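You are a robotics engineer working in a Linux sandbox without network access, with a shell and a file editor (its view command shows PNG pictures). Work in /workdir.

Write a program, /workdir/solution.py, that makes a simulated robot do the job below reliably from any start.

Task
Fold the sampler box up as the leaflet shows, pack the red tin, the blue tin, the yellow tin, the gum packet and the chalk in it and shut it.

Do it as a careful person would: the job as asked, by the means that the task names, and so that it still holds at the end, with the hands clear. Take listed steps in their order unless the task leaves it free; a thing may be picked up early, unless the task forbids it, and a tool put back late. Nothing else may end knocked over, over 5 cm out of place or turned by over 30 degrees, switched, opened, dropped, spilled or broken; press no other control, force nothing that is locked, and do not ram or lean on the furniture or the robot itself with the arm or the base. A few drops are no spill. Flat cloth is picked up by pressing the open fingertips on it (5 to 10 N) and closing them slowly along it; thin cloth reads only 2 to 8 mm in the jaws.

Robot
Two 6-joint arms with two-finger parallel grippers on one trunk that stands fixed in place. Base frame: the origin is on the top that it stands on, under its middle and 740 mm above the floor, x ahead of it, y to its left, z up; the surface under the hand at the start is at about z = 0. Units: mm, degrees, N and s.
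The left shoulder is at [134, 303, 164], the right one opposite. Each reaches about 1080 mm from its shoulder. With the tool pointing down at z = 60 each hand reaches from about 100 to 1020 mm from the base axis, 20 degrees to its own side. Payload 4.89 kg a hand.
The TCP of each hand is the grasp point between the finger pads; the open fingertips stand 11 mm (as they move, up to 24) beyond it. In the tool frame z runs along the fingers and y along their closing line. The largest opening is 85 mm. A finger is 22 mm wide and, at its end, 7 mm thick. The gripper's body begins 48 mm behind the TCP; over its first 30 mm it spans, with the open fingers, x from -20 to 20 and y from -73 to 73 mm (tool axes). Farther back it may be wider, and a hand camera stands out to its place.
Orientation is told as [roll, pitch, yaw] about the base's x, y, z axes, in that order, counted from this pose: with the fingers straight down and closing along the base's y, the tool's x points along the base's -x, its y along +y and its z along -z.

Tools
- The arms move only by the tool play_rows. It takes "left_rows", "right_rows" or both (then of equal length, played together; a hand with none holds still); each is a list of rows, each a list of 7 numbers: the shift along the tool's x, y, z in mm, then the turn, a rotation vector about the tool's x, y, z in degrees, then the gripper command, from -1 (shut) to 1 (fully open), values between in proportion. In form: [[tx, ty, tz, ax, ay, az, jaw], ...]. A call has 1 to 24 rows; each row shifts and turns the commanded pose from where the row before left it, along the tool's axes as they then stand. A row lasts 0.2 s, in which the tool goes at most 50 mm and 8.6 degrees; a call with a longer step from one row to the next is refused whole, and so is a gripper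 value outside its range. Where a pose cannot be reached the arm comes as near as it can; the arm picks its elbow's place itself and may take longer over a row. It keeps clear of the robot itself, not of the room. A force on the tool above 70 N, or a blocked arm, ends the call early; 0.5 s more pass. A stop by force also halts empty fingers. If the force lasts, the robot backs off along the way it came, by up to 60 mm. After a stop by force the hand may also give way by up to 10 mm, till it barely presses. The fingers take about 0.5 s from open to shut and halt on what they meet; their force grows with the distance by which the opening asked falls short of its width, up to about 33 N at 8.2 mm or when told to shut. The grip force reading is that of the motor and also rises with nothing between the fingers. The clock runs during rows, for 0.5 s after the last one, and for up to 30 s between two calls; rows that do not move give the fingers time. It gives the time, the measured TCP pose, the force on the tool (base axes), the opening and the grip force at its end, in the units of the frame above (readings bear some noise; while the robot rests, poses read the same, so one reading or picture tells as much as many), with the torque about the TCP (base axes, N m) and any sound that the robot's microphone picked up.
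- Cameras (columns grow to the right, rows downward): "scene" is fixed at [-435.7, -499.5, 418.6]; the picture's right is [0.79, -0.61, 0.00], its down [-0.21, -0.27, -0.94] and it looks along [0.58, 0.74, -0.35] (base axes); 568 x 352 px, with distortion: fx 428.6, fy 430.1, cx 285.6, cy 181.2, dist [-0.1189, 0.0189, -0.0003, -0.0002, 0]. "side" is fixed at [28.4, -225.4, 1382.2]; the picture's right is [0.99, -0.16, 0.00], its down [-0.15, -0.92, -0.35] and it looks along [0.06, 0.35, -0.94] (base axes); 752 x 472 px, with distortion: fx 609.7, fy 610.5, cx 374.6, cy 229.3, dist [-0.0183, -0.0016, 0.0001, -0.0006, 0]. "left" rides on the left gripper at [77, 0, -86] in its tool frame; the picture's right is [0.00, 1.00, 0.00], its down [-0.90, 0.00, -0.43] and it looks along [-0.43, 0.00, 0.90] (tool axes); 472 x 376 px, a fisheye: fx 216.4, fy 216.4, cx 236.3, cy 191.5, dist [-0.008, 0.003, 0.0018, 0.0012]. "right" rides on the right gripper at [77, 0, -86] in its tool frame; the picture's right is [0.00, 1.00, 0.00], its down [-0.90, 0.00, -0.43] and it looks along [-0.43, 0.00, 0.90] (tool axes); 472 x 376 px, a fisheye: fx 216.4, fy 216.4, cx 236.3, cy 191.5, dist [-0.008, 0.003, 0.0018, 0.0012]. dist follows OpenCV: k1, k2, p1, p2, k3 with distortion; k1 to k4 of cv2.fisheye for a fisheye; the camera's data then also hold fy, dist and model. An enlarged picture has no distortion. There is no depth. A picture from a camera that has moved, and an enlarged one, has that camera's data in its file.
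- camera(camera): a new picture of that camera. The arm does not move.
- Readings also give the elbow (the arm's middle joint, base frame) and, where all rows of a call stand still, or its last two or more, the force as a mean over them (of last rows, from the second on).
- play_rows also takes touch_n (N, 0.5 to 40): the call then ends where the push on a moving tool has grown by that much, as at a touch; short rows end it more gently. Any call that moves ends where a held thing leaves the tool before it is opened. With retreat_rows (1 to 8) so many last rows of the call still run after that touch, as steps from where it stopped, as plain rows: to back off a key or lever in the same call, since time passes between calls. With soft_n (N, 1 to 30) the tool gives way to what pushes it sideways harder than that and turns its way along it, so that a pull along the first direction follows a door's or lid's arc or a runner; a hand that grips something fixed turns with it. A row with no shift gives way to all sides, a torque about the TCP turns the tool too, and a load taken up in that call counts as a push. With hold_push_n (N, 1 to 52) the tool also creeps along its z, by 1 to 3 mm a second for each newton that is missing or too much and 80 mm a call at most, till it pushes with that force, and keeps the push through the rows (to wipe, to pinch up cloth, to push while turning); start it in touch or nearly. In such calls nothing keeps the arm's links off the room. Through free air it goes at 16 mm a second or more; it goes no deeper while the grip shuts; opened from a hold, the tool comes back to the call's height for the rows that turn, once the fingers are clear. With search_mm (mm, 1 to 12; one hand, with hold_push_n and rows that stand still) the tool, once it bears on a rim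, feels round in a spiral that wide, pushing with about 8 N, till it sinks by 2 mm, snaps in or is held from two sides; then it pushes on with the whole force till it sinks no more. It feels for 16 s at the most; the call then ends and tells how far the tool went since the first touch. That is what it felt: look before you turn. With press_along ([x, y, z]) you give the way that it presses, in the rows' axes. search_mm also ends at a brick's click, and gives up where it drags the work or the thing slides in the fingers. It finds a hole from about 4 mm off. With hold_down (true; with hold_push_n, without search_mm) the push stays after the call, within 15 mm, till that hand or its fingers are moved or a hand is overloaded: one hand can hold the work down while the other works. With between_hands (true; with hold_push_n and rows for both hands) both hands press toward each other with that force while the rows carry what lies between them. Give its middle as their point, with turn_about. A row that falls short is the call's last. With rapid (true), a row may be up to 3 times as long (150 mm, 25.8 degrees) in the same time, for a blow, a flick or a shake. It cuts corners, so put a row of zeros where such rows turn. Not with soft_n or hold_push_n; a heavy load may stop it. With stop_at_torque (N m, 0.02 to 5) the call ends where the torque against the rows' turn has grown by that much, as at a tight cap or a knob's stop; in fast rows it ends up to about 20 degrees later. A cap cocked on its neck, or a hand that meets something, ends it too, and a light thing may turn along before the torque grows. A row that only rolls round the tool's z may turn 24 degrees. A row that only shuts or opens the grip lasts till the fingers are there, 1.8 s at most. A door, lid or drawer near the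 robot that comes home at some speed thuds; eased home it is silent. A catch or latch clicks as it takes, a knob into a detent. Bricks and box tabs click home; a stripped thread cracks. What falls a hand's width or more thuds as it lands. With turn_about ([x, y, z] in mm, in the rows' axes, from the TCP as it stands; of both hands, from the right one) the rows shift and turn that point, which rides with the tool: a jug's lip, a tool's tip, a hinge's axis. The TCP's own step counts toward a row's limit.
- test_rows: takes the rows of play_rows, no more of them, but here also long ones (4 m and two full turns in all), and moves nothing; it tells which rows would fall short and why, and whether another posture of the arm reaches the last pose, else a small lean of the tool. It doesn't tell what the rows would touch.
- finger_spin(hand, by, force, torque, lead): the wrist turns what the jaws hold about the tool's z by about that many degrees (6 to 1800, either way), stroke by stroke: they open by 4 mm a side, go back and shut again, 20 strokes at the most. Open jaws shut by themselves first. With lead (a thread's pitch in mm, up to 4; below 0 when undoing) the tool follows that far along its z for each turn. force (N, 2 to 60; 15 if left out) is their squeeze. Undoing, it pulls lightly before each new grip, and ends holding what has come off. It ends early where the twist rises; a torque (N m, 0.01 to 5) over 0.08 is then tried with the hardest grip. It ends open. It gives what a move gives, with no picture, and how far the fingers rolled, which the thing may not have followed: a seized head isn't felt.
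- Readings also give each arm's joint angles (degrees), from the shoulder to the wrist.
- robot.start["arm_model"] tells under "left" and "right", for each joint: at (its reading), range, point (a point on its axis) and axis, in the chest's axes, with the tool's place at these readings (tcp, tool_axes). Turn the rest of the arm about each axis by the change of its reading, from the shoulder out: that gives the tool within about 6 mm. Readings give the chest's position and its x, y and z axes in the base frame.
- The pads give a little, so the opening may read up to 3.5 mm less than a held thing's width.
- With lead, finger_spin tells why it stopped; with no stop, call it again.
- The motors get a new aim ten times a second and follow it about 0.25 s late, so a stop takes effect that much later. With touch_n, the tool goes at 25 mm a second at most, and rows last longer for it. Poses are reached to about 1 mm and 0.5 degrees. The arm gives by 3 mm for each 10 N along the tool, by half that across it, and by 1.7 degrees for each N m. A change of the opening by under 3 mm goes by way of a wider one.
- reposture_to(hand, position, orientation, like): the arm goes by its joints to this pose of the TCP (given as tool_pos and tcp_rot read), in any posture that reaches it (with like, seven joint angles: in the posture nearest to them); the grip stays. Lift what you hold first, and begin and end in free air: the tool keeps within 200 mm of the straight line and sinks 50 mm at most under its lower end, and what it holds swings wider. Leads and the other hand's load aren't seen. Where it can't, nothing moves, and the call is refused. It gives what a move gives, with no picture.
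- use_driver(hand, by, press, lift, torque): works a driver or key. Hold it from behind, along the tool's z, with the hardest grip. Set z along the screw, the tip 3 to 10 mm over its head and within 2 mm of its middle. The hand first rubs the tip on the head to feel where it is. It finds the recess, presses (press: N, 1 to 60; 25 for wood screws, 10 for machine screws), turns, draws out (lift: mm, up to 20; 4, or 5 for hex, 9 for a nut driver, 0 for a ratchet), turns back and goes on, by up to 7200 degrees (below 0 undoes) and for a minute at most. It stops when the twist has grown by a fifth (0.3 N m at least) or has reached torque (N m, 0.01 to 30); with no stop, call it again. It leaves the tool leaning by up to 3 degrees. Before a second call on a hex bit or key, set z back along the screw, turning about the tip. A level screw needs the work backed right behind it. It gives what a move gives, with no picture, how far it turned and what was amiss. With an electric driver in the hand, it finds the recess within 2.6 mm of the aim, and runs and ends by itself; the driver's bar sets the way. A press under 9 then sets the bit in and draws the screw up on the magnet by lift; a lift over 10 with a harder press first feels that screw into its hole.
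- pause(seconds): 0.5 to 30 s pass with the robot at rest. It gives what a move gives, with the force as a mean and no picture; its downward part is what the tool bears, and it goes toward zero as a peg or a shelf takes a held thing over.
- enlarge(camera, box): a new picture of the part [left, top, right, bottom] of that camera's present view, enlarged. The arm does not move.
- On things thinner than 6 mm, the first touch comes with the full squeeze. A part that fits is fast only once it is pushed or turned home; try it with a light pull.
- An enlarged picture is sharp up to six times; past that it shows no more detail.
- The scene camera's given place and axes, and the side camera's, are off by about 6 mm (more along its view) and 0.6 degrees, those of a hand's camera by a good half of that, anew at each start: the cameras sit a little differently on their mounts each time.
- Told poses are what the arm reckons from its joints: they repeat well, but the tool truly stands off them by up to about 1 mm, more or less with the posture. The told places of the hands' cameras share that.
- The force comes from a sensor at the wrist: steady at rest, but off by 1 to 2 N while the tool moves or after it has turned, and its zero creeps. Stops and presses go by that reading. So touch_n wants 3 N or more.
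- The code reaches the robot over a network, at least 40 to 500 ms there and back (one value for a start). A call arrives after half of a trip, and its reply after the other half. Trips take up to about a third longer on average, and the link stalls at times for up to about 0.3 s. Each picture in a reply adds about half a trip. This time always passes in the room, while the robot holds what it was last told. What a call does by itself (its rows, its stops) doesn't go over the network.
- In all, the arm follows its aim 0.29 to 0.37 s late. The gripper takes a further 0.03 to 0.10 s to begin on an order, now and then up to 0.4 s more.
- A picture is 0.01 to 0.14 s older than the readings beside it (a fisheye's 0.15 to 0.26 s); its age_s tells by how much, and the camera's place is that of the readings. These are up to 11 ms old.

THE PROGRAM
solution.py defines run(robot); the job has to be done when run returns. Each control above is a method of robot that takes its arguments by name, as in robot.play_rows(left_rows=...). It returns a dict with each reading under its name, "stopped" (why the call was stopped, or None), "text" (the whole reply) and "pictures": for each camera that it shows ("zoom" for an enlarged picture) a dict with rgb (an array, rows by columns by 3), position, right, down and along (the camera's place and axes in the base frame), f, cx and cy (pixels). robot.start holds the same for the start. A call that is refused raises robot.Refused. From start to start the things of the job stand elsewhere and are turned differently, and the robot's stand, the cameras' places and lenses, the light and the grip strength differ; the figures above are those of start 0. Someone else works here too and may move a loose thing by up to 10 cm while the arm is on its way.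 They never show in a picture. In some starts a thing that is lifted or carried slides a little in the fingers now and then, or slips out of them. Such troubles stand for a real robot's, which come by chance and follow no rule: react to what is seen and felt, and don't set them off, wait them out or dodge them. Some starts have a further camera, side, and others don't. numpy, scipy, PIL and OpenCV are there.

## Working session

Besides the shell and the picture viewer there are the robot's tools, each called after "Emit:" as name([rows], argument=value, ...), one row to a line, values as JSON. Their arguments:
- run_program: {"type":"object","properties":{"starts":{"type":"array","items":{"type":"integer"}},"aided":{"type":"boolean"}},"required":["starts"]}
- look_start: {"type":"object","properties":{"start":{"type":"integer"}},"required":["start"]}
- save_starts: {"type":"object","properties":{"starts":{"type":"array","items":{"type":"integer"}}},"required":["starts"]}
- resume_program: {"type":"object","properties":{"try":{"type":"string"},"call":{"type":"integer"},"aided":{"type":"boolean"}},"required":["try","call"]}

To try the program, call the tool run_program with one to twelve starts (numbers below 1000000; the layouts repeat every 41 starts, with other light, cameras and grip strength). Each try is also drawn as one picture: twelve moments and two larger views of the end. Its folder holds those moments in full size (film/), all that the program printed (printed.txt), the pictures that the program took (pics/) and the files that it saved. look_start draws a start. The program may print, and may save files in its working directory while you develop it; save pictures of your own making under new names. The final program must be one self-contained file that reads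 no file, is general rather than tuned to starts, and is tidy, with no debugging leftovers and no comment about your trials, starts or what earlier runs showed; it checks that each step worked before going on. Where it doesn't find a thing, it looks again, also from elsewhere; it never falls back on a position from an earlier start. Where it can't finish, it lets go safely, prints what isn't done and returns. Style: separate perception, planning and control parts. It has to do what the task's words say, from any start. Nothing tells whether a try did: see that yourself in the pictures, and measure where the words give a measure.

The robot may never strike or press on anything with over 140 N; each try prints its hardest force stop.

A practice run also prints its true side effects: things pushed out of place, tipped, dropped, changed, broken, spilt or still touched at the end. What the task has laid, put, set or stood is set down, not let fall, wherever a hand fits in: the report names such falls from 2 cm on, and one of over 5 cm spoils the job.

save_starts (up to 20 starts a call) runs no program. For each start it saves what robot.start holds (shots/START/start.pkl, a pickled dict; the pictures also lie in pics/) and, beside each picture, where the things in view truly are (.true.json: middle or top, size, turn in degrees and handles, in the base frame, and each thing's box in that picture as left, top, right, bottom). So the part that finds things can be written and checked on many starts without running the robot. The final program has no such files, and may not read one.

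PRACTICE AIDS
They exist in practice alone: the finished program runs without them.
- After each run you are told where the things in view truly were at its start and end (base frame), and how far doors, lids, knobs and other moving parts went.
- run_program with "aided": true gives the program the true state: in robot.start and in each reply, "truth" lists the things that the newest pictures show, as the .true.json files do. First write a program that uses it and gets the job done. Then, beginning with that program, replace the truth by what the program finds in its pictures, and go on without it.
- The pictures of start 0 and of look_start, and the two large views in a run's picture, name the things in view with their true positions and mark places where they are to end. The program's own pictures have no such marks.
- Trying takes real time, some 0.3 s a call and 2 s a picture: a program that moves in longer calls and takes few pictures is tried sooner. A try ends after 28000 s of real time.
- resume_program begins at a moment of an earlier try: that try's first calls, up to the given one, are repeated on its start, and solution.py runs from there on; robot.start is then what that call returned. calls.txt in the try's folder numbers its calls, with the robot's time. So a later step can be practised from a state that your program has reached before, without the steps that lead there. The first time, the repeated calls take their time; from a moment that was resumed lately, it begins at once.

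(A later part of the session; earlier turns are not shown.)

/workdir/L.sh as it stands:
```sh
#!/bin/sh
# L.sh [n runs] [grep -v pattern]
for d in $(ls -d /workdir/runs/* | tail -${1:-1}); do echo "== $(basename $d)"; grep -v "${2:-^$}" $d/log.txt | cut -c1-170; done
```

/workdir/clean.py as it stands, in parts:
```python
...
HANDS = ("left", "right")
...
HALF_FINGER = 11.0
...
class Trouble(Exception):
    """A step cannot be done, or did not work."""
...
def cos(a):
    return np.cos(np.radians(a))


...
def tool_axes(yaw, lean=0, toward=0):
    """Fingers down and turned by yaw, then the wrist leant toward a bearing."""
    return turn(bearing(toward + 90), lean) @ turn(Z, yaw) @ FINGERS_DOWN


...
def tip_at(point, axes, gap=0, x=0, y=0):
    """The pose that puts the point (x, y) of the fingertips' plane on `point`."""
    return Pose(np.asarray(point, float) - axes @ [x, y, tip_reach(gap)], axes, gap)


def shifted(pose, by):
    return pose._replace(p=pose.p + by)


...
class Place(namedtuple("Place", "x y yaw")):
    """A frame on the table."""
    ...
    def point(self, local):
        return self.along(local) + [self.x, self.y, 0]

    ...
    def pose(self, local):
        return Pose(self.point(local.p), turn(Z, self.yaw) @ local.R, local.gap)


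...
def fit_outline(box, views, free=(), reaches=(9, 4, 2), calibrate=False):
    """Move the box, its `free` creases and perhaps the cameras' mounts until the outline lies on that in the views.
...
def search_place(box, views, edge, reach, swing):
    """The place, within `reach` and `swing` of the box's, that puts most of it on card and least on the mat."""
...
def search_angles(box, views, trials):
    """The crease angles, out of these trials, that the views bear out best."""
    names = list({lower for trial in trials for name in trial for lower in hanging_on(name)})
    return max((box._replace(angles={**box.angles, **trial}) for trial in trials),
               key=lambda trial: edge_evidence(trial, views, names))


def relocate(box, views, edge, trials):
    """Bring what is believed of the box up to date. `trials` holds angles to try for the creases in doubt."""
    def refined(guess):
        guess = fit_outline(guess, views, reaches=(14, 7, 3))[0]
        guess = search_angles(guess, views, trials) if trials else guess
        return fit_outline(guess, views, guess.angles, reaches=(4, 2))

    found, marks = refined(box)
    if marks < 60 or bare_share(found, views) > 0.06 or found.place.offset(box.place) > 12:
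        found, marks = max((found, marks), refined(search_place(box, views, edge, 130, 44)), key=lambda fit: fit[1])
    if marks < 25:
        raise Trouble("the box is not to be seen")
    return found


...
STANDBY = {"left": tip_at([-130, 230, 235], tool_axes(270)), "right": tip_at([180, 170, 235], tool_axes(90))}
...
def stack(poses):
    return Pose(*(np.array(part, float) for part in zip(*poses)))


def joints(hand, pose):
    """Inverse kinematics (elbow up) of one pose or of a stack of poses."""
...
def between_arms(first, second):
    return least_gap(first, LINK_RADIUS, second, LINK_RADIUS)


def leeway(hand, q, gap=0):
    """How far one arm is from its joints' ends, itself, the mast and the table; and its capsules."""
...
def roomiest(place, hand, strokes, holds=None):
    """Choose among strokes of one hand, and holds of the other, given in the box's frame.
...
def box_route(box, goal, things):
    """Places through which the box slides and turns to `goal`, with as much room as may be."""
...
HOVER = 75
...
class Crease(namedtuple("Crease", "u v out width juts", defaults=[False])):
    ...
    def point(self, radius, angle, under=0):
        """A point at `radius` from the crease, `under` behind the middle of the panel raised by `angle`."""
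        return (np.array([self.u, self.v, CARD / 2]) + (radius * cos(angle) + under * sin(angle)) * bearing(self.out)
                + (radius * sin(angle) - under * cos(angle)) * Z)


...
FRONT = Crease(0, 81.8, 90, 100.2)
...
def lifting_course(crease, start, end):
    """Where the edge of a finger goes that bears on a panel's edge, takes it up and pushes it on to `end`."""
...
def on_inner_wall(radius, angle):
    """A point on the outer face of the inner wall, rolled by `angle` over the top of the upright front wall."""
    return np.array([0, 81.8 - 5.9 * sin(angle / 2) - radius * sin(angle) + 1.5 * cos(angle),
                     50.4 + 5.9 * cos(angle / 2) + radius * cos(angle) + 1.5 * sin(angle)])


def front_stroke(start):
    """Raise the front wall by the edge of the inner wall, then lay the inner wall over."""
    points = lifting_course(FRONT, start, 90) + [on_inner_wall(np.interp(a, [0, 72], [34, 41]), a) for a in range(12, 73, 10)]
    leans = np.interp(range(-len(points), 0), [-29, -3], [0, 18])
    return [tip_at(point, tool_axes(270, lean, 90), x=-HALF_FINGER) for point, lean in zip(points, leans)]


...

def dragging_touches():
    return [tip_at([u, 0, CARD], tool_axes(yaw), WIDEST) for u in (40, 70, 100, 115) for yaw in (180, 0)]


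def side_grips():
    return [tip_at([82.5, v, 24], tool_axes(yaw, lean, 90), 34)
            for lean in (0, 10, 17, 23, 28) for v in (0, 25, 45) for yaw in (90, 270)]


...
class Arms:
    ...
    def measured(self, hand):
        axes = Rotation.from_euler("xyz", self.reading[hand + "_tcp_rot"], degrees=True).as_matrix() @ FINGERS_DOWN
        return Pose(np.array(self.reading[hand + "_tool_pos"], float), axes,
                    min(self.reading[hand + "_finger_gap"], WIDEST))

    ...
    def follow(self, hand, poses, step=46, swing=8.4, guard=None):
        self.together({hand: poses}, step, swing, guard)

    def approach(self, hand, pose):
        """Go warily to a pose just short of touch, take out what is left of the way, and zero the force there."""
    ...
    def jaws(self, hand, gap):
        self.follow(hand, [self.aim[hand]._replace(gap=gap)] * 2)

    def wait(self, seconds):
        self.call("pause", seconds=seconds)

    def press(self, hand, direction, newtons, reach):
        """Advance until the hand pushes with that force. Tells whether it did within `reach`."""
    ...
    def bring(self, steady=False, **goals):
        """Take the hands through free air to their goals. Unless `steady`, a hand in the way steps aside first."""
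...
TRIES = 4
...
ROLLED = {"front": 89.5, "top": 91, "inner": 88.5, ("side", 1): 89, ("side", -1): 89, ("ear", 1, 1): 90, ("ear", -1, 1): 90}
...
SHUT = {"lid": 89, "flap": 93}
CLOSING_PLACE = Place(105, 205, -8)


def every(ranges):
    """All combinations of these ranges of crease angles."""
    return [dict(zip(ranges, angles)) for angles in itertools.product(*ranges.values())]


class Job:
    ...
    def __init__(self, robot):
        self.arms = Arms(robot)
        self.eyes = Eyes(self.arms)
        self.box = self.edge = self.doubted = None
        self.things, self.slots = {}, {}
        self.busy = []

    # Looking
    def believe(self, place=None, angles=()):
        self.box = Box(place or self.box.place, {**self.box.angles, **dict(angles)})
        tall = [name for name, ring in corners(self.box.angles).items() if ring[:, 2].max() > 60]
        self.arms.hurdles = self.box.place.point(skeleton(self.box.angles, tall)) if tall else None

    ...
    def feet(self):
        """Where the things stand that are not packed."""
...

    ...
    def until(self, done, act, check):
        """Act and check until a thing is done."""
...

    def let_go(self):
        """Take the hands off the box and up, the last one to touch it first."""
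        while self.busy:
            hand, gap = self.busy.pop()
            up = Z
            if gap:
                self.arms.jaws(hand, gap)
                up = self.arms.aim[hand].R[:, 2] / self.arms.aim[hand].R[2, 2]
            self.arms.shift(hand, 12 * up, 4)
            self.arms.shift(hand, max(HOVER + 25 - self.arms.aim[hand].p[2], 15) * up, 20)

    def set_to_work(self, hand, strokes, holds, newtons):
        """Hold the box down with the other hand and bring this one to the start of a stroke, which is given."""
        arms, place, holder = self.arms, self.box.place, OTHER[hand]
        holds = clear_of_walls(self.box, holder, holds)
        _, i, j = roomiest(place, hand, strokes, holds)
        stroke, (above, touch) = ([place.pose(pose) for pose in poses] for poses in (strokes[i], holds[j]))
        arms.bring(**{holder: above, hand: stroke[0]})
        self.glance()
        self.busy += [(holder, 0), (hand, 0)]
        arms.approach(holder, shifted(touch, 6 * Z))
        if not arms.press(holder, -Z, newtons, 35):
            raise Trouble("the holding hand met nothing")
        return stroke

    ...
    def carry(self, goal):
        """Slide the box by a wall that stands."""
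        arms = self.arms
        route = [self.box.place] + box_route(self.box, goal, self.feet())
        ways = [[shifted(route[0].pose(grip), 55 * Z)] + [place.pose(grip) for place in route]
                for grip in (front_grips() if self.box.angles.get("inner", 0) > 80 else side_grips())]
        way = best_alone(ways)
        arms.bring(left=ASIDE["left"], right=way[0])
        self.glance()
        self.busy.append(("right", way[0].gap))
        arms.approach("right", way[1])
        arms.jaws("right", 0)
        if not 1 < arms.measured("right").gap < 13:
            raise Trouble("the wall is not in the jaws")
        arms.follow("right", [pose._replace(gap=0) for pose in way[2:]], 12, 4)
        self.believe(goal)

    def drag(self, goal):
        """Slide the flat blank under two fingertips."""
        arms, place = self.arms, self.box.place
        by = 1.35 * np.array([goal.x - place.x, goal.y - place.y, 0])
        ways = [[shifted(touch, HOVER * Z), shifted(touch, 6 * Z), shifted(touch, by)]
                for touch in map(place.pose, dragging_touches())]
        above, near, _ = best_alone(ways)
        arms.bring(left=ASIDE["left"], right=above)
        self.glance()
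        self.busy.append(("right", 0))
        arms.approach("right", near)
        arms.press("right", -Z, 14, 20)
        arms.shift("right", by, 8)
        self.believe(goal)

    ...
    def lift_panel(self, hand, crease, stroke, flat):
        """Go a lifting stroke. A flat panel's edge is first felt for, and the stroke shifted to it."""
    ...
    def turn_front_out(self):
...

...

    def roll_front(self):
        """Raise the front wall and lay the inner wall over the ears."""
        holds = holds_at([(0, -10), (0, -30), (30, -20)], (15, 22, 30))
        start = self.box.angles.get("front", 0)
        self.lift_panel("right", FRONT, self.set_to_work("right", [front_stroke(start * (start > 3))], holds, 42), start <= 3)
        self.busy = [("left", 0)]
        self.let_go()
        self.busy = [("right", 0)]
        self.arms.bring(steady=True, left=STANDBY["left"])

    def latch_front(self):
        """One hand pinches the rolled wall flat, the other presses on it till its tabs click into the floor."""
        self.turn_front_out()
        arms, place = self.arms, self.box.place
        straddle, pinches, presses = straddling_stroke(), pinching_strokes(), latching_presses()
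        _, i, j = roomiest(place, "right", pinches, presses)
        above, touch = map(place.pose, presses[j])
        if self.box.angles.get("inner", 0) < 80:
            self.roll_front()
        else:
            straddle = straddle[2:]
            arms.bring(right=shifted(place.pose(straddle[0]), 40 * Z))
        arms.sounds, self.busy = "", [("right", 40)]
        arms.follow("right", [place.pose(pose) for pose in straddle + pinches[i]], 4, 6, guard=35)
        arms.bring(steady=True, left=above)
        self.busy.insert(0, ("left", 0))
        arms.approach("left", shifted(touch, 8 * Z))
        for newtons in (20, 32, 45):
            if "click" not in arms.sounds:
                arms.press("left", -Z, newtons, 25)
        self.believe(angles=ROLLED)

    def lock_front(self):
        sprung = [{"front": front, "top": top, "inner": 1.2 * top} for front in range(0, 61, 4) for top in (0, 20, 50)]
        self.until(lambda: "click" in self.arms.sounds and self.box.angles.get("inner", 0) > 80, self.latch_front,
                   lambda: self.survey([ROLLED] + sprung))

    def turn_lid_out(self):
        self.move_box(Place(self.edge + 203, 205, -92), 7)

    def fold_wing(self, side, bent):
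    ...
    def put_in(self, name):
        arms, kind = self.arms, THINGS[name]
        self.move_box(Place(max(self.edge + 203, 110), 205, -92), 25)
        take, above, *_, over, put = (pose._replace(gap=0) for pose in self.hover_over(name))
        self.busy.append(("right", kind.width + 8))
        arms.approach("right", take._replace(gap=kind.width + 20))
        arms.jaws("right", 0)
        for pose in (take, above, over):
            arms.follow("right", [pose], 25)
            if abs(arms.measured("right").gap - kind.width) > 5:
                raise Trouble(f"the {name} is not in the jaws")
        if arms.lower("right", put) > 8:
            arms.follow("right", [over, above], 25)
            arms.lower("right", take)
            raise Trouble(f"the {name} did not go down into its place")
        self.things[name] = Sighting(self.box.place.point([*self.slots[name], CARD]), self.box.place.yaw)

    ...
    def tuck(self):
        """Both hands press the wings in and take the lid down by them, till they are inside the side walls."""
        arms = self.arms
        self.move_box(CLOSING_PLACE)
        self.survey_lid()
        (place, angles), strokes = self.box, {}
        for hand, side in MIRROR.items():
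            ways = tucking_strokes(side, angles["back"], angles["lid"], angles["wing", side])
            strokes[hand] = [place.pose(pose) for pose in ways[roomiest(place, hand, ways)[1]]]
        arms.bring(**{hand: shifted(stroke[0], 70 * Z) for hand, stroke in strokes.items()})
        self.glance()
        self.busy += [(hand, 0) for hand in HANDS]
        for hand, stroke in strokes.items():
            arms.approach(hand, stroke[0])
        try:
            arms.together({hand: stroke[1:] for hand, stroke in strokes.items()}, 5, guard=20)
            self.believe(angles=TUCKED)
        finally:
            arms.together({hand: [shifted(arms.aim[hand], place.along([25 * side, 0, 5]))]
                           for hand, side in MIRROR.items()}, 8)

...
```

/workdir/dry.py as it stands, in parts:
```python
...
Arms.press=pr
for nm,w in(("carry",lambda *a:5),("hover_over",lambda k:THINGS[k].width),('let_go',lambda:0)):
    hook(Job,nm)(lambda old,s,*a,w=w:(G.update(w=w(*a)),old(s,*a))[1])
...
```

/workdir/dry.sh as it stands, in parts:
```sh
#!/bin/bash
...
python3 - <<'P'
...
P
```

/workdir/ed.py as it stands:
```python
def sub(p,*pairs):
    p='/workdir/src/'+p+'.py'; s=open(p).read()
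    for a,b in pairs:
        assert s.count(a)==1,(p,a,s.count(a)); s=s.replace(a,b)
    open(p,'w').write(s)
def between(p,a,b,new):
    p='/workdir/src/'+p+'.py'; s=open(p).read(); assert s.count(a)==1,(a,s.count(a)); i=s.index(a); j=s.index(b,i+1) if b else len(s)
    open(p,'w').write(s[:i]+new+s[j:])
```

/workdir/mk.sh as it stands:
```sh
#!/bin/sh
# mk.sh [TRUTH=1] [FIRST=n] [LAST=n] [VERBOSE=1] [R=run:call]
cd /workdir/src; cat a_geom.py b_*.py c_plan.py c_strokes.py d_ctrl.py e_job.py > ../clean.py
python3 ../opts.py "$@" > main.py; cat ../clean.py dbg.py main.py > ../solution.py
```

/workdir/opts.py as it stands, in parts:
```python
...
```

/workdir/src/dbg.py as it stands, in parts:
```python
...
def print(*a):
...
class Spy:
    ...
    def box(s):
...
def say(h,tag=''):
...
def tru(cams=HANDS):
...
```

Emit:
resume_program(try="041_start7", call=333, aided=true)

```text
start 7: the program ran to its end; ended at 728 s after 69 calls; force stops 0; side effects: sampler front is still touched; sampler inner is still touched; sampler right side is still touched; picture: runs/047_start7/film.png
truly, at the start (base frame, mm): sampler box middle [146.0, 199.0, 2.0], turned 174.0 degrees; tin middle [359.0, 404.0, 18.0], turned -110.0 degrees; sampler box inside top [146.0, 197.0, 3.0], turned 174.0 degrees; tin middle [354.0, 334.0, 18.0], turned -95.0 degrees; tin middle [348.0, 264.0, 18.0], turned -80.0 degrees; gum packet middle [342.0, 187.0, 18.0], turned -95.0 degrees; chalk middle [335.0, 105.0, 18.0], turned -95.0 degrees; leaflet middle [601.0, 241.0, 133.0], turned -97.0 degrees; tube socket middle [409.0, -230.0, 21.0], turned -90.0 degrees; yoke middle [334.0, -222.0, 16.0], turned -90.0 degrees; sampler box left back ear middle [240.0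, 83.0, 2.0], turned to 0.0 degrees (shut 90.0, open 0.0); sampler box left lid wing middle [219.0, -19.0, 2.0], turned to 0.0 degrees (shut 90.0, open 0.0); empty paint tube middle [239.0, -198.0, 45.0], turned -90.0 degrees; order board middle [347.0, 254.0, 7.0], turned -95.0 degrees; sampler box left side middle [251.0, 188.0, 2.0], turned to 0.0 degrees (shut 90.0, open 0.0); painting t-shirt middle [138.0, 674.0, 38.0], its own corners (two of the hem, then the upper outer ends) [[130.0, 754.0, 6.0], [141.0, 682.0, 5.0], [40.0, 625.0, 5.0], [214.0, 729.0, 5.0]], the middle of its top edge [114.0, 586.0, 12.0], 20% lying open
truly, at the end (base frame, mm): sampler box middle [75.0, 241.0, 49.0], turned 94.0 degrees; tin middle [359.0, 404.0, 18.0], turned -110.0 degrees; sampler box inside top [73.0, 241.0, 50.0], turned 94.0 degrees; tin middle [354.0, 334.0, 18.0], turned -95.0 degrees; tin middle [348.0, 264.0, 18.0], turned -80.0 degrees; gum packet middle [342.0, 187.0, 18.0], turned -95.0 degrees; chalk middle [335.0, 105.0, 18.0], turned -95.0 degrees; sampler box front wall middle [145.0, 248.0, 99.0], turned to 87.9 degrees (shut 90.0, open 0.0); sampler box inner wall middle [126.0, 247.0, 102.0], turned to 105.3 degrees (shut 90.0, open 0.0); sampler box wall top middle [134.0, 248.0, 124.0], turned to 43.9 degrees (shut 90.0, open 0.0); sampler box right front ear middle [137.0, 300.0, 97.0], turned to 89.5 degrees (shut 90.0, open 0.0); sampler box right side middle [61.0, 323.0, 69.0], turned to 89.1 degrees (shut 90.0, open 0.0); sampler box left side middle [73.0, 159.0, 74.0], turned to 87.4 degrees (shut 90.0, open 0.0); sampler box right back ear middle [-13.0, 290.0, 43.0], turned to 84.5 degrees (shut 90.0, open 0.0); sampler box left back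 ear middle [-5.0, 180.0, 47.0], turned to 85.0 degrees (shut 90.0, open 0.0); sampler box back wall middle [-24.0, 233.0, 13.0], turned to -2.0 degrees (shut 90.0, open 0.0)
truly, parts that move: sampler box left back ear turns from 90 (shut) to 0 (open) degrees: 0 at the start, 0 to 85.3 on the way, 85 at the end; sampler box left lid wing turns from 90 (shut) to 0 (open) degrees: 0 at the start, 0 to 0 on the way, 0 at the end; sampler box left side turns from 90 (shut) to 0 (open) degrees: 0 at the start, 0 to 88 on the way, 87.4 at the end; sampler box left front ear turns from 90 (shut) to 0 (open) degrees: 84.6 at the start, 84.6 to 98.3 on the way, 90 at the end; sampler box right front ear turns from 90 (shut) to 0 (open) degrees: 84.1 at the start, 84.1 to 98.7 on the way, 89.5 at the end; sampler box right back ear turns from 90 (shut) to 0 (open) degrees: 84.8 at the start, 84.5 to 84.8 on the way, 84.5 at the end; sampler box wall top turns from 90 (shut) to 0 (open) degrees: -0 at the start, -0 to 60.5 on the way, 43.9 at the end; sampler box inner wall turns from 90 (shut) to 0 (open) degrees: -0 at the start, -0 to 119.3 on the way, 105.3 at the end
```

```bash
cd /workdir; ./L.sh
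```

```text
== 047_start7
362    87.2 53.0 31.1 e 92.7 s 82.1 tab [31.8 61.4] r tip [-0.3 69.3 60.7] err [-0.2 -0.6  0.9] F [ 1.6 -0.6  3.8] gap 39.9
364    91.0 51.5 50.3 e 96.4 s 83.9 tab [29.1 43.3] r tip [-0.4 64.4 47. ] err [-0.4 -0.5  1.7] F [ 0.6 -0.7  6.3] gap 49.6
366    89.7 53.5 80.7 e 92.1 s 85.6 tab [42.5 20.4] r tip [-0.6 66.  29.8] err [-0.6 -0.9  2.2] F [ 0.3 -2.1  5.4] gap 48.3
368    88.8 53.9 103.1 e 89.5 s 86.8 tab [58.3  9.8] r tip [-0.8 72.2 14.5] err [-0.8 -0.7  0.4] F [-0.3 -2.2  2.7] gap 31.3
370    90.5 60.1 119.3 e 90.0 s 87.9 tab [76.1  4.9] r tip [-0.5 76.7 10. ] err [-0.4 -2.  -0.7] F [-1.  -7.6 -0.4] gap 9.2
375 20 [-0.1  0.3 -0. ]
376    90.5 60.5 119.0 e 90.0 s 88.0 tab [76.2  4.9] r tip [-1.1 78.7 13.1] err [-0.2 -0.1  1.4] F [-1.   0.4  2.2] gap 9.2
378 33 [0.  0.2 0. ]
379    90.5 60.5 119.0 e 90.0 s 88.0 tab [76.2  4.9] r tip [-1.9 79.2 14. ] err [-0.1  0.3  1.4] F [-0.  -0.6  2.6] gap 9.2
381 37 [0.  0.1 0. ]
382    90.5 60.5 119.0 e 90.0 s 88.0 tab [76.2  4.9] r tip [-2.3 78.6 14.2] err [-0.1 -0.2  1. ] F [-0.1  0.1  2.8] gap 9.2
384 40 [ 0.   0.3 -0. ]
385    90.5 60.5 119.0 e 90.0 s 88.0 tab [76.2  4.9] r tip [-2.7 78.6 15.1] err [-0.2 -0.3  1.3] F [ 0.7 -0.   3.2] gap 9.2
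387 43 [-0.   0.2  0. ]
388    90.5 60.5 119.0 e 90.0 s 88.0 tab [76.2  4.9] r tip [-3.3 78.8 15.4] err [-0.3 -0.   1.2] F [-0.1 -0.6  2.9] gap 9.2
390 46 [ 0.   0.2 -0. ]
391    90.5 60.5 119.0 e 90.0 s 88.0 tab [76.2  4.9] r tip [-3.5 78.8 15.2] err [ 0.7 -0.   1.4] F [0.4 0.3 3. ] gap 9.2
393 49 [0.1 0.2 0. ]
394    90.5 60.5 119.0 e 90.0 s 88.0 tab [76.2  4.9] r tip [-3.6 78.7 15.1] err [ 1.8 -0.1  1.8] F [-0.1 -0.4  2.6] gap 9.2
396 52 [0.  0.2 0. ]
397    90.5 60.5 119.0 e 90.0 s 88.0 tab [76.2  4.9] r tip [-3.9 78.8 14.9] err [ 2.7 -0.1  2.2] F [-0.3 -0.2  2.3] gap 9.2
402    87.9 43.9 105.3 e 90.0 s 87.4 tab [53.4 14.1] r tip [-73.7  78.6  89.9] err [22.9 -0.3  6.4] F [ 0.  -0.5  0. ] gap 31.5
402 PRINT The box is folded, packed and shut.
402 END t=727 real 167
```

```bash
cd /workdir && ls runs/047_start7/pics | grep png | tail -6; python3 - <<'E'
import cv2,glob,numpy as np
P=sorted(glob.glob('runs/047_start7/pics/*.png'))
s=cv2.imread([p for p in P if 'scene' in p][-1]); r=cv2.imread([p for p in P if 'right' in p][-2]); l=cv2.imread([p for p in P if 'left' in p][-2])
s=cv2.resize(s[110:290,170:400],None,fx=376/180,fy=376/180)
cv2.imwrite('m.png',np.hstack([s[:376],r,l]))
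E
```

```text
443_left.png
444_right.png
446_left.png
447_right.png
448_scene.png
452_right.png
```

View /workdir/m.png

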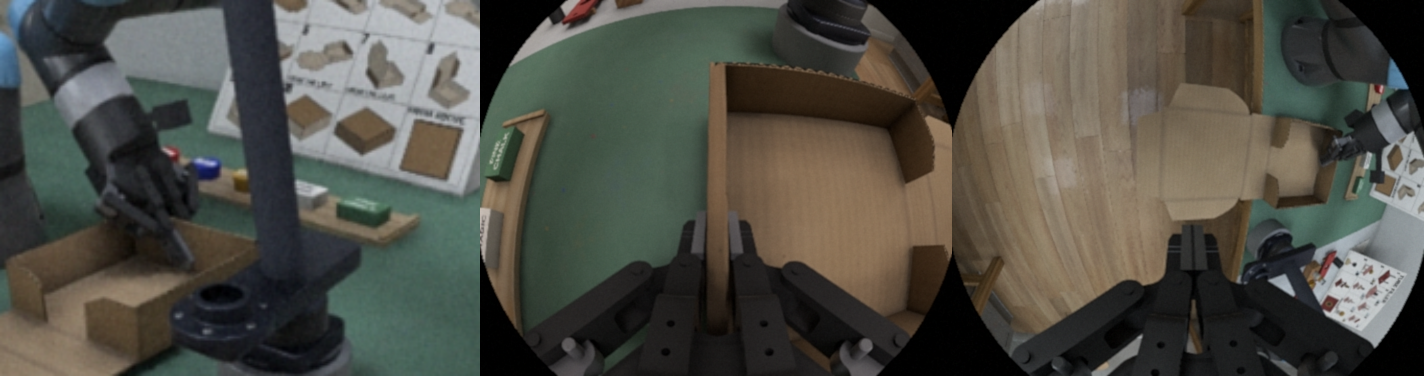

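```bash
cd /workdir
cat > t.py <<'E'
exec(open('clean.py').read())
np.set_printoptions(suppress=True,precision=0)
for x in ((105,205,-96),(105,205,-105),(105,205,-115),(105,170,-105),(80,190,-105),(80,190,-115)):
    place=Place(*x)
    for ur,lean in ((45,0),(45,8)):
        m,b=leeway('right',joints('right',place.pose(tip_at([ur,79,12],tool_axes(180,lean,0),9))),9); out=[]
        for u in (-55,):
          for l in (10,18,25,32):
            C=[(tw,sp) for tw in [*range(135,226,15),*range(-45,46,15)] for sp in (90,270)]
            P=place.pose(stack([tip_at([u,77,54],tool_axes(tw+sp,l,tw)) for tw,sp in C])); mm,bb=leeway('left',joints('left',P))
            r=np.minimum(mm,between_arms(bb,b)); k=r.argmax(); out.append((round(r[k]),)+C[k])
        print(x,ur,lean,round(m),out)
E
OMP_NUM_THREADS=1 python3 t.py
```

```text
(105, 205, -96) 45 0 96 [(10, 135, 90), (-1, 135, 90), (-6, 135, 90), (-7, 135, 90)]
(105, 205, -96) 45 8 93 [(26, 45, 270), (17, 45, 270), (11, -45, 90), (8, -45, 90)]
(105, 205, -105) 45 0 83 [(23, 135, 90), (25, 135, 90), (23, 135, 90), (24, 135, 90)]
(105, 205, -105) 45 8 68 [(32, 135, 90), (25, 135, 90), (23, 135, 90), (24, 135, 90)]
(105, 205, -115) 45 0 61 [(23, 135, 90), (30, 135, 90), (38, 135, 90), (39, 135, 90)]
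(105, 205, -115) 45 8 43 [(41, 135, 90), (49, 135, 90), (49, 135, 90), (46, 135, 90)]
(105, 170, -105) 45 0 70 [(23, 135, 270), (30, 135, 270), (38, 135, 90), (47, 135, 270)]
(105, 170, -105) 45 8 59 [(41, 135, 270), (49, 135, 90), (56, 135, 90), (54, 135, 90)]
(80, 190, -105) 45 0 56 [(23, 135, 90), (19, 135, 90), (14, 135, 90), (12, 135, 90)]
(80, 190, -105) 45 8 41 [(30, 135, 90), (19, 135, 90), (14, 135, 90), (12, 135, 90)]
(80, 190, -115) 45 0 36 [(23, 135, 270), (30, 135, 90), (38, 135, 90), (45, 135, 90)]
(80, 190, -115) 45 8 17 [(41, 135, 90), (46, 135, 90), (45, 135, 90), (45, 135, 90)]
```

```bash
cd /workdir && python3 - <<'E'
exec(open('ed.py').read())
between('c_strokes','def front_stroke(start):','def dragging_touches','''def front_stroke(front, roll):
    """Raise the front wall and lay the inner wall over: from flat by its edge, else from where they have sprung back to."""
    if front:
        points = [FRONT.point(42, angle, 1.5) for angle in np.linspace(front, 90, 12)]
        beside = points[0] + (25 + 45 * max(cos(front + roll), 0)) * Y
        points = [beside + 70 * Z, beside] + points + [on_inner_wall(radius, min(roll + 10, 85)) for radius in (-6, 0, 12, 24, 34)]
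    else:
        points = lifting_course(FRONT, 0, 90)
    points += [on_inner_wall(np.interp(angle, [0, 72], [34, 41]), angle) for angle in range(12, 73, 10) if angle > roll + 10]
    leans = np.interp(range(-len(points), 0), [-29, -3], [0, 18])
    return [tip_at(point, tool_axes(270, lean, 90), x=-HALF_FINGER) for point, lean in zip(points, leans)]


def front_holds():
    """Pressing on the floor from behind, through the gap between the back ears."""
    touches = [tip_at([0, -48, 8], tool_axes(yaw, 50, 270)) for yaw in (0, 180)]
    return [[shifted(touch, HOVER * Z), touch] for touch in touches]


PINCH = tip_at([45, 78.8, 11], tool_axes(180))


def straddling_stroke():
    """From the end of the front stroke: turn the jaws across the wall, go down over it and pinch it flat.

    The inner finger first slides toward the inner wall's edge. That draws the wall over the ears,
    which keep its top crease high, so that the tabs swing clear of the floor.
    """
    top = on_inner_wall(41, 85)[2]
    course = ((0, 50, top, 0), (0, 50, top, 40), (0, 48, 54, 42), (0, 41, 45, 48), (0, 41, 36, 48), (5, 45, 27, 44),
              (18, 51, 20, 38), (32, 58, 14, 30), (45, 65, 11, 22), (45, 73, 11, 12))
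    return ([tip_at([0, 55, top], tool_axes(270))]
            + [tip_at([u, v + gap / 2, z], tool_axes(180), gap) for u, v, z, gap in course] + [PINCH, PINCH])


def easing_stroke():
    """Push a pinched wall on and up, for tabs that scrape the floor."""
    return [shifted(PINCH, [0, 5, 5]), shifted(PINCH, [0, 6, 14]), shifted(PINCH, 3 * Z)]


def latching_presses():
    """A fingertip on top of the rolled wall: each a pose above it and one in touch."""
    touches = [tip_at([-52, 73, 57], tool_axes(135 + spin, lean, 135)) for lean in (25, 32) for spin in (90, 270)]
    return [[shifted(touch, 45 * Z), touch] for touch in touches]


''')
sub('b_2see',('''    def refined(guess):
        guess = fit_outline(guess, views, reaches=(14, 7, 3))[0]
        guess = search_angles(guess, views, trials) if trials else guess
''','''    def bent(guess):
        return search_angles(guess, views, trials) if trials else guess

    def refined(guess):
        guess = bent(fit_outline(guess, views, reaches=(14, 7, 3))[0])
'''),('''        found, marks = max((found, marks), refined(search_place(box, views, edge, 130, 44)), key=lambda fit: fit[1])
''','''        rivals = [refined(guess) for guess in (bent(box), search_place(box, views, edge, 130, 44))]
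        found, marks = max((found, marks), *rivals, key=lambda fit: fit[1])
'''))
between('e_job','    def roll_front(self):','    def turn_lid_out','''    def roll_front(self):
        """Raise the front wall, roll the inner wall over the ears and pinch the two flat."""
        arms, (place, angles) = self.arms, self.box
        front, roll = angles.get("front", 0), angles.get("top", 0) + angles.get("inner", 0)
        straddle = straddling_stroke()
        if front > 80:
            straddle = straddle[2:]
            self.set_to_work("right", [[shifted(straddle[0], 40 * Z)] + straddle], front_holds(), 42)
        else:
            stroke = front_stroke(front, roll) if front > 8 else front_stroke(0, 0)
            self.lift_panel("right", FRONT, self.set_to_work("right", [stroke], front_holds(), 42), front <= 8)
        self.busy["right"] = 40
        arms.follow("right", map(place.pose, straddle), 3, 6, guard=35)
        for _ in range(TRIES):
            if arms.measured("right").gap > 11:
                arms.follow("right", map(place.pose, easing_stroke()), 2)
        if not 6 < arms.measured("right").gap <= 11:
            raise Trouble("the front wall is not pinched flat")

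    def latch_front(self):
        """While one hand keeps the rolled wall flat, the other presses on it till its tabs click into the floor."""
        arms = self.arms
        self.turn_front_out()
        self.roll_front()
        self.let_go("left")
        arms.bring(steady=True, left=STANDBY["left"])
        self.believe(angles=ROLLED)
        arms.follow("right", [place.pose(PINCH) for place in box_route(self.box, LATCHING_PLACE, self.feet())], 12, 4)
        self.believe(LATCHING_PLACE)
        presses = latching_presses()
        above, touch = map(LATCHING_PLACE.pose, presses[roomiest(LATCHING_PLACE, "right", [[PINCH]], presses)[2]])
        arms.bring(steady=True, left=above)
        self.busy["left"] = 0
        arms.approach("left", shifted(touch, 8 * Z))
        for newtons in (25, 38, 50):
            if arms.press("left", -Z, newtons, 30) and "click" in arms.sounds:
                return
        raise Trouble("the tabs have not clicked")

    def lock_front(self):
        def survey():
            self.survey([ROLLED] + [{"front": front, "top": top, "inner": inner} for front in range(0, 61, 4)
                                    for top, inner in ((0, 0), (22, 8), (35, 70), (54, 55))[:1 + 3 * (front > 38)]])

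        self.arms.sounds = ""
        self.until(lambda: "click" in self.arms.sounds and self.box.angles.get("front", 0) > 80, self.latch_front, survey)

''')
sub('e_job',('CLOSING_PLACE = Place(105, 205, -8)\n','LATCHING_PLACE, CLOSING_PLACE = Place(95, 165, -108), Place(105, 205, -8)\n'),
('        self.busy = []\n','        self.busy = {}\n'),
('''    def let_go(self):
        """Take the hands off the box and up, the last one to touch it first."""
        while self.busy:
            hand, gap = self.busy.pop()
            up = Z
''','''    def let_go(self, *hands):
        """Take the hands off the box and up, the last one to touch it first. `busy` tells how far their jaws must open."""
        for hand in hands or list(self.busy)[::-1]:
            gap, up = self.busy.pop(hand), Z
'''),
('self.busy += [(holder, 0), (hand, 0)]','self.busy = {holder: 0, hand: 0}'),
('self.busy.append(("right", way[0].gap))','self.busy["right"] = way[0].gap'),
('''        self.busy.append(("right", 0))
        arms.approach("right", near)''','''        self.busy["right"] = 0
        arms.approach("right", near)'''),
('self.busy.append(("right", kind.width + 8))','self.busy["right"] = kind.width + 8'),
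('self.busy += [(hand, 0) for hand in HANDS]','self.busy = dict.fromkeys(HANDS, 0)'),
('self.busy.append(("right", 0))','self.busy["right"] = 0'),
('self.box.angles.get("inner", 0) > 80 else side_grips()','self.box.angles.get("front", 0) > 80 else side_grips()'))
E
cat > exp.py <<'E'
def exp(j,arms):
    j.turn_front_out(); j.roll_front(); say('right'); tru(['right']); j.believe(angles=ROLLED)
    old=j.latch_front
    def fail(): j.latch_front=old; raise Trouble('on purpose')
    j.latch_front=fail
    rf=j.roll_front; lp=j.lift_panel
    j.lift_panel=lambda *a:(lp(*a),say('right'),tru(['right']))[0]
    j.roll_front=lambda:(rf(),say('right'),tru(['right']))
    j.lock_front()
E
sed -i "s/('let_go',lambda:0))/('roll_front',lambda:9),('survey',lambda *a:0))/" dry.py
./mk.sh LAST=5; ./dry.sh 7 8 20 37; ./mk.sh R=041_start7:333 EXP=1 VERBOSE=1
```

```text
PRINT The box is folded, packed and shut. [7, 8, 20, 37]
TIGHT (11, left) [fold_sides_and_ears, fold_ear] [7]
room left 13 [37]
room left 14 [7, 8, 20, 37]
room right 13 [37]
room right 15 [20]
```

```bash
cd /workdir && python3 - <<'E'
exec(open('ed.py').read())
sub('c_strokes',('''    """Raise the front wall and lay the inner wall over: from flat by its edge, else from where they have sprung back to."""
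    if front:
''','''    """Raise the front wall and lay the inner wall over: by its edge, or by the wall's face if it is already rolled."""
    if roll > 45:
'''),('''        beside = points[0] + (25 + 45 * max(cos(front + roll), 0)) * Y
        points = [beside + 70 * Z, beside] + points + [on_inner_wall(radius, min(roll + 10, 85)) for radius in (-6, 0, 12, 24, 34)]
    else:
        points = lifting_course(FRONT, 0, 90)
    points += [on_inner_wall(np.interp(angle, [0, 72], [34, 41]), angle) for angle in range(12, 73, 10) if angle > roll + 10]
''','''        points = [points[0] + [0, 22, 70], points[0] + 22 * Y] + points
        points += [on_inner_wall(radius, 85) for radius in (-6, 0, 12, 24, 34)]
    else:
        points = lifting_course(FRONT, front, 90)
        points += [on_inner_wall(np.interp(angle, [0, 72], [34, 41]), angle) for angle in range(12, 73, 10)]
'''))
sub('e_job',('''            stroke = front_stroke(front, roll) if front > 8 else front_stroke(0, 0)
            self.lift_panel("right", FRONT, self.set_to_work("right", [stroke], front_holds(), 42), front <= 8)
''','''            stroke = self.set_to_work("right", [front_stroke(front * (front > 3), roll)], front_holds(), 42)
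            self.lift_panel("right", FRONT, stroke, front <= 3)
'''))
E
./mk.sh R=041_start7:333 EXP=1 VERBOSE=1
```

```text
(no output)
```

Emit:
resume_program(try="041_start7", call=333, aided=true)

```text
start 7: the program ran to its end; ended at 724 s after 52 calls; force stops 0; side effects: none; picture: runs/048_start7/film.png
truly, at the start (base frame, mm): sampler box middle [146.0, 199.0, 2.0], turned 174.0 degrees; tin middle [359.0, 404.0, 18.0], turned -110.0 degrees; sampler box inside top [146.0, 197.0, 3.0], turned 174.0 degrees; tin middle [354.0, 334.0, 18.0], turned -95.0 degrees; tin middle [348.0, 264.0, 18.0], turned -80.0 degrees; gum packet middle [342.0, 187.0, 18.0], turned -95.0 degrees; chalk middle [335.0, 105.0, 18.0], turned -95.0 degrees; leaflet middle [601.0, 241.0, 133.0], turned -97.0 degrees; tube socket middle [409.0, -230.0, 21.0], turned -90.0 degrees; yoke middle [334.0, -222.0, 16.0], turned -90.0 degrees; sampler box left back ear middle [240.0, 83.0, 2.0], turned to 0.0 degrees (shut 90.0, open 0.0); sampler box left lid wing middle [219.0, -19.0, 2.0], turned to 0.0 degrees (shut 90.0, open 0.0); empty paint tube middle [239.0, -198.0, 45.0], turned -90.0 degrees; order board middle [347.0, 254.0, 7.0], turned -95.0 degrees; sampler box left side middle [251.0, 188.0, 2.0], turned to 0.0 degrees (shut 90.0, open 0.0); painting t-shirt middle [138.0, 674.0, 38.0], its own corners (two of the hem, then the upper outer ends) [[130.0, 754.0, 6.0], [141.0, 682.0, 5.0], [40.0, 625.0, 5.0], [214.0, 729.0, 5.0]], the middle of its top edge [114.0, 586.0, 12.0], 20% lying open
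truly, at the end (base frame, mm): sampler box middle [47.0, 184.0, 2.0], turned 84.0 degrees; tin middle [359.0, 404.0, 18.0], turned -110.0 degrees; sampler box inside top [46.0, 184.0, 3.0], turned 84.0 degrees; tin middle [354.0, 334.0, 18.0], turned -95.0 degrees; tin middle [348.0, 264.0, 18.0], turned -80.0 degrees; gum packet middle [342.0, 187.0, 18.0], turned -95.0 degrees; chalk middle [335.0, 105.0, 18.0], turned -95.0 degrees; sampler box wall top middle [125.0, 176.0, 50.0], turned to 77.0 degrees (shut 90.0, open 0.0); sampler box front wall middle [129.0, 176.0, 26.0], turned to 89.6 degrees (shut 90.0, open 0.0); sampler box inner wall middle [122.0, 177.0, 27.0], turned to 101.9 degrees (shut 90.0, open 0.0); sampler box right back ear middle [-27.0, 247.0, 26.0], turned to 84.7 degrees (shut 90.0, open 0.0); sampler box lid middle [-158.0, 205.0, -1.0], turned to -1.5 degrees (shut 90.0, open 0.0); sampler box left back ear middle [-38.0, 138.0, 26.0], turned to 85.3 degrees (shut 90.0, open 0.0); sampler box back wall middle [-58.0, 195.0, 1.0], turned to -0.4 degrees (shut 90.0, open 0.0); sampler box right lid wing middle [-151.0, 301.0, -1.0], turned to -0.0 degrees (shut 90.0, open 0.0); sampler box left side middle [39.0, 103.0, 26.0], turned to 89.3 degrees (shut 90.0, open 0.0)
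truly, parts that move: sampler box left back ear turns from 90 (shut) to 0 (open) degrees: 0 at the start, 0 to 85.3 on the way, 85.3 at the end; sampler box left lid wing turns from 90 (shut) to 0 (open) degrees: 0 at the start, 0 to 0 on the way, 0 at the end; sampler box left side turns from 90 (shut) to 0 (open) degrees: 0 at the start, 0 to 90.5 on the way, 89.3 at the end; sampler box left front ear turns from 90 (shut) to 0 (open) degrees: 84.6 at the start, 84.6 to 103 on the way, 89.6 at the end; sampler box right front ear turns from 90 (shut) to 0 (open) degrees: 84.1 at the start, 84.1 to 103 on the way, 89.6 at the end; sampler box right back ear turns from 90 (shut) to 0 (open) degrees: 84.8 at the start, 84.7 to 84.8 on the way, 84.7 at the end; sampler box wall top turns from 90 (shut) to 0 (open) degrees: -0 at the start, -0 to 98 on the way, 77 at the end; sampler box inner wall turns from 90 (shut) to 0 (open) degrees: -0 at the start, -0 to 108.9 on the way, 101.9 at the end
```

```bash
cd /workdir; ./L.sh
```

```text
== 048_start7
346    press l 42 went 17.0 F [ 3.9  9.  41.2] True
352    press r 2 went 0.0 F [0.3 0.1 2.4] True
357    press r 15 went 8.0 F [12.8 -0.3  1.4] True
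364     r tip [43.7 79.1 15.9] err [-1.2  0.3  2.2] F [-0.5 -2.5  6.6] gap 9.2
365   T [ 48.8 181.2 -95.9] s+=90 s-=81 e++=90 e-+=90 e--=85 e+-=85 inner=109 top=71 front=90 
365 PRINT Trying again: on purpose
375 S [ 47.  184.5 -95.9] inner=102 top=77 | err [ 0.1 -0.6  0.3] top:14 inner:-13 3s
375 PRINT Trying again: on purpose
380 S [ 47.  184.5 -95.9]  | err [ 0.1 -0.8  0.3] top:14 inner:-13 3s
380 PRINT Trying again: on purpose
385 S [ 47.  184.5 -95.9]  | err [ 0.3 -0.6  0.3] top:14 inner:-13 e+-:3 2s
385 PRINT Trying again: on purpose
385 END t=723 real 109
```

```bash
cd /workdir && cat > exp.py <<'E'
def exp(j,arms):
    global straddling_stroke
    full=straddling_stroke; straddling_stroke=lambda:full()[:7]
    global easing_stroke
    ease=easing_stroke; easing_stroke=lambda:[]
    j.turn_front_out()
    try: j.roll_front()
    except Trouble: pass
    straddling_stroke=full; easing_stroke=ease; tru(['right']); j.believe(angles=ROLLED)
    old=j.latch_front; N=[]
    def fail():
        N.append(1)
        if len(N)==1: raise Trouble('on purpose')
        old()
    j.latch_front=fail
    rf=j.roll_front; lp=j.lift_panel
    j.lift_panel=lambda *a:(lp(*a),say('right'),tru(['right']))[0]
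    j.roll_front=lambda:(rf(),say('right'),tru(['right']))
    j.lock_front()
E
./mk.sh R=041_start7:333 EXP=1 VERBOSE=1
```

```text
(no output)
```

Emit:
resume_program(try="041_start7", call=333, aided=true)

```text
start 7: the program ran to its end; ended at 819 s after 94 calls; force stops 0; side effects: none; picture: runs/049_start7/film.png
truly, at the start (base frame, mm): sampler box middle [146.0, 199.0, 2.0], turned 174.0 degrees; tin middle [359.0, 404.0, 18.0], turned -110.0 degrees; sampler box inside top [146.0, 197.0, 3.0], turned 174.0 degrees; tin middle [354.0, 334.0, 18.0], turned -95.0 degrees; tin middle [348.0, 264.0, 18.0], turned -80.0 degrees; gum packet middle [342.0, 187.0, 18.0], turned -95.0 degrees; chalk middle [335.0, 105.0, 18.0], turned -95.0 degrees; leaflet middle [601.0, 241.0, 133.0], turned -97.0 degrees; tube socket middle [409.0, -230.0, 21.0], turned -90.0 degrees; yoke middle [334.0, -222.0, 16.0], turned -90.0 degrees; sampler box left back ear middle [240.0, 83.0, 2.0], turned to 0.0 degrees (shut 90.0, open 0.0); sampler box left lid wing middle [219.0, -19.0, 2.0], turned to 0.0 degrees (shut 90.0, open 0.0); empty paint tube middle [239.0, -198.0, 45.0], turned -90.0 degrees; order board middle [347.0, 254.0, 7.0], turned -95.0 degrees; sampler box left side middle [251.0, 188.0, 2.0], turned to 0.0 degrees (shut 90.0, open 0.0); painting t-shirt middle [138.0, 674.0, 38.0], its own corners (two of the hem, then the upper outer ends) [[130.0, 754.0, 6.0], [141.0, 682.0, 5.0], [40.0, 625.0, 5.0], [214.0, 729.0, 5.0]], the middle of its top edge [114.0, 586.0, 12.0], 20% lying open
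truly, at the end (base frame, mm): sampler box middle [94.0, 160.0, 2.0], turned 72.0 degrees; tin middle [359.0, 404.0, 18.0], turned -110.0 degrees; sampler box inside top [93.0, 160.0, 4.0], turned 72.0 degrees; tin middle [354.0, 334.0, 18.0], turned -95.0 degrees; tin middle [348.0, 264.0, 18.0], turned -80.0 degrees; gum packet middle [342.0, 187.0, 18.0], turned -95.0 degrees; chalk middle [335.0, 105.0, 18.0], turned -95.0 degrees; sampler box wall top middle [169.0, 135.0, 51.0], turned to 80.1 degrees (shut 90.0, open 0.0); sampler box right front ear middle [185.0, 185.0, 27.0], turned to 89.6 degrees (shut 90.0, open 0.0); sampler box inner wall middle [165.0, 136.0, 28.0], turned to 98.9 degrees (shut 90.0, open 0.0); sampler box front wall middle [172.0, 134.0, 26.0], turned to 89.5 degrees (shut 90.0, open 0.0); sampler box right side middle [120.0, 238.0, 27.0], turned to 88.8 degrees (shut 90.0, open 0.0); sampler box lid middle [-102.0, 225.0, 1.0], turned to -1.0 degrees (shut 90.0, open 0.0); sampler box lid flap middle [-193.0, 255.0, -1.0], turned to -0.0 degrees (shut 90.0, open 0.0); sampler box left side middle [68.0, 82.0, 26.0], turned to 88.8 degrees (shut 90.0, open 0.0); sampler box left lid wing middle [-134.0, 135.0, 0.0], turned to 0.1 degrees (shut 90.0, open 0.0)
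truly, parts that move: sampler box left back ear turns from 90 (shut) to 0 (open) degrees: 0 at the start, 0 to 85.3 on the way, 85.2 at the end; sampler box left lid wing turns from 90 (shut) to 0 (open) degrees: 0 at the start, 0 to 0.1 on the way, 0.1 at the end; sampler box left side turns from 90 (shut) to 0 (open) degrees: 0 at the start, 0 to 88.8 on the way, 88.8 at the end; sampler box left front ear turns from 90 (shut) to 0 (open) degrees: 84.6 at the start, 84.6 to 116.5 on the way, 89.6 at the end; sampler box right front ear turns from 90 (shut) to 0 (open) degrees: 84.1 at the start, 84.1 to 117.5 on the way, 89.6 at the end; sampler box right back ear turns from 90 (shut) to 0 (open) degrees: 84.8 at the start, 84.6 to 84.8 on the way, 84.6 at the end; sampler box wall top turns from 90 (shut) to 0 (open) degrees: -0 at the start, -0 to 82 on the way, 80.1 at the end; sampler box inner wall turns from 90 (shut) to 0 (open) degrees: -0 at the start, -0 to 120.8 on the way, 98.9 at the end
```

```bash
cd /workdir; ./L.sh
```

```text
== 049_start7
346    press l 42 went 16.9 F [ 3.5  8.5 36.8] True
352    press r 2 went 0.7 F [ 0.  -1.1  4.7] True
356    press r 15 went 6.6 F [13.2 -1.3  3.2] True
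362   T [ 46.3 184.  -95.4] s+=85 s-=81 e++=91 e-+=91 e--=85 e+-=85 inner=80 top=52 front=88 
362 PRINT Trying again: on purpose
372 S [ 39.1 184.9 -95. ] e++=85 e-+=84 inner=45 top=28 front=52 | err [7.5 2.8 0.5] front:9 top:24 inner:10 e++:5 e-+:6 10s
385    press l 42 went 16.9 F [ 1.8  6.1 40.9] True
392     r tip [-0.7 56.5 59. ] err [-0.6  1.9  3.2] F [-0.   5.5  5.4] gap 0.0
393   T [ 38.9 184.7 -94.8] s+=82 e++=116 e-+=118 top=41 front=94 
396     r tip [44.9 72.9 10.4] err [-0.  -5.6 -0.3] F [ -2.  -18.3   3.1] gap 9.2
397   T [ 40.6 183.3 -94.6] s+=89 e++=90 e-+=90 inner=121 top=59 front=90 
400    route room 42 at [  75.   165.  -104.1] x 55.0 95
413    press l 25 went 18.4 F [-3.2 -0.1 23.1] True
414    press l 38 went 3.3 F [-6.1  0.7 34.2] True
416   !! None click, click [array([-8.6,  5.9, 46.8])]
416    press l 50 went 5.6 F [-8.3  5.9 46.7] True
427 S [  94.3  159.9 -108.4] s-=89 inner=99 top=80 | err [-0.2  0.9  0.2] top:11 inner:-10 3s
427 PRINT The box is folded, packed and shut.
427 END t=818 real 244
```

```bash
cd /workdir && python3 - <<'E'
exec(open('ed.py').read())
between('e_job','        for newtons in (25, 38, 50):','    def turn_lid_out','''        arms.press("left", -Z, 25, 30)
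        arms.jaws("right", 7)
        for newtons in (38, 52):
            if "click" not in arms.sounds:
                arms.press("left", -Z, newtons, 15)
        if "click" not in arms.sounds:
            raise Trouble("the tabs have not clicked")
        arms.jaws("right", 24)
        arms.press("left", -Z, 48, 15)
        arms.wait(3)

    def lock_front(self):
        trials = ([ROLLED] + every({"front": range(0, 57, 4), "top": [0], "inner": [0]})
                  + every({"front": (48, 52), "top": range(20, 57, 9), "inner": range(8, 73, 13)}))
        self.arms.sounds = ""
        self.until(lambda: "click" in self.arms.sounds and self.box.angles.get("front", 0) > 80, self.latch_front,
                   lambda: self.survey(trials))

''')
E
./mk.sh; ./dry.sh 0 5 26 37
```

```text
PRINT The box is folded, packed and shut. [0, 5, 26, 37]
room left 13 [37]
room left 14 [0, 5, 26, 37]
room right 13 [37]
```

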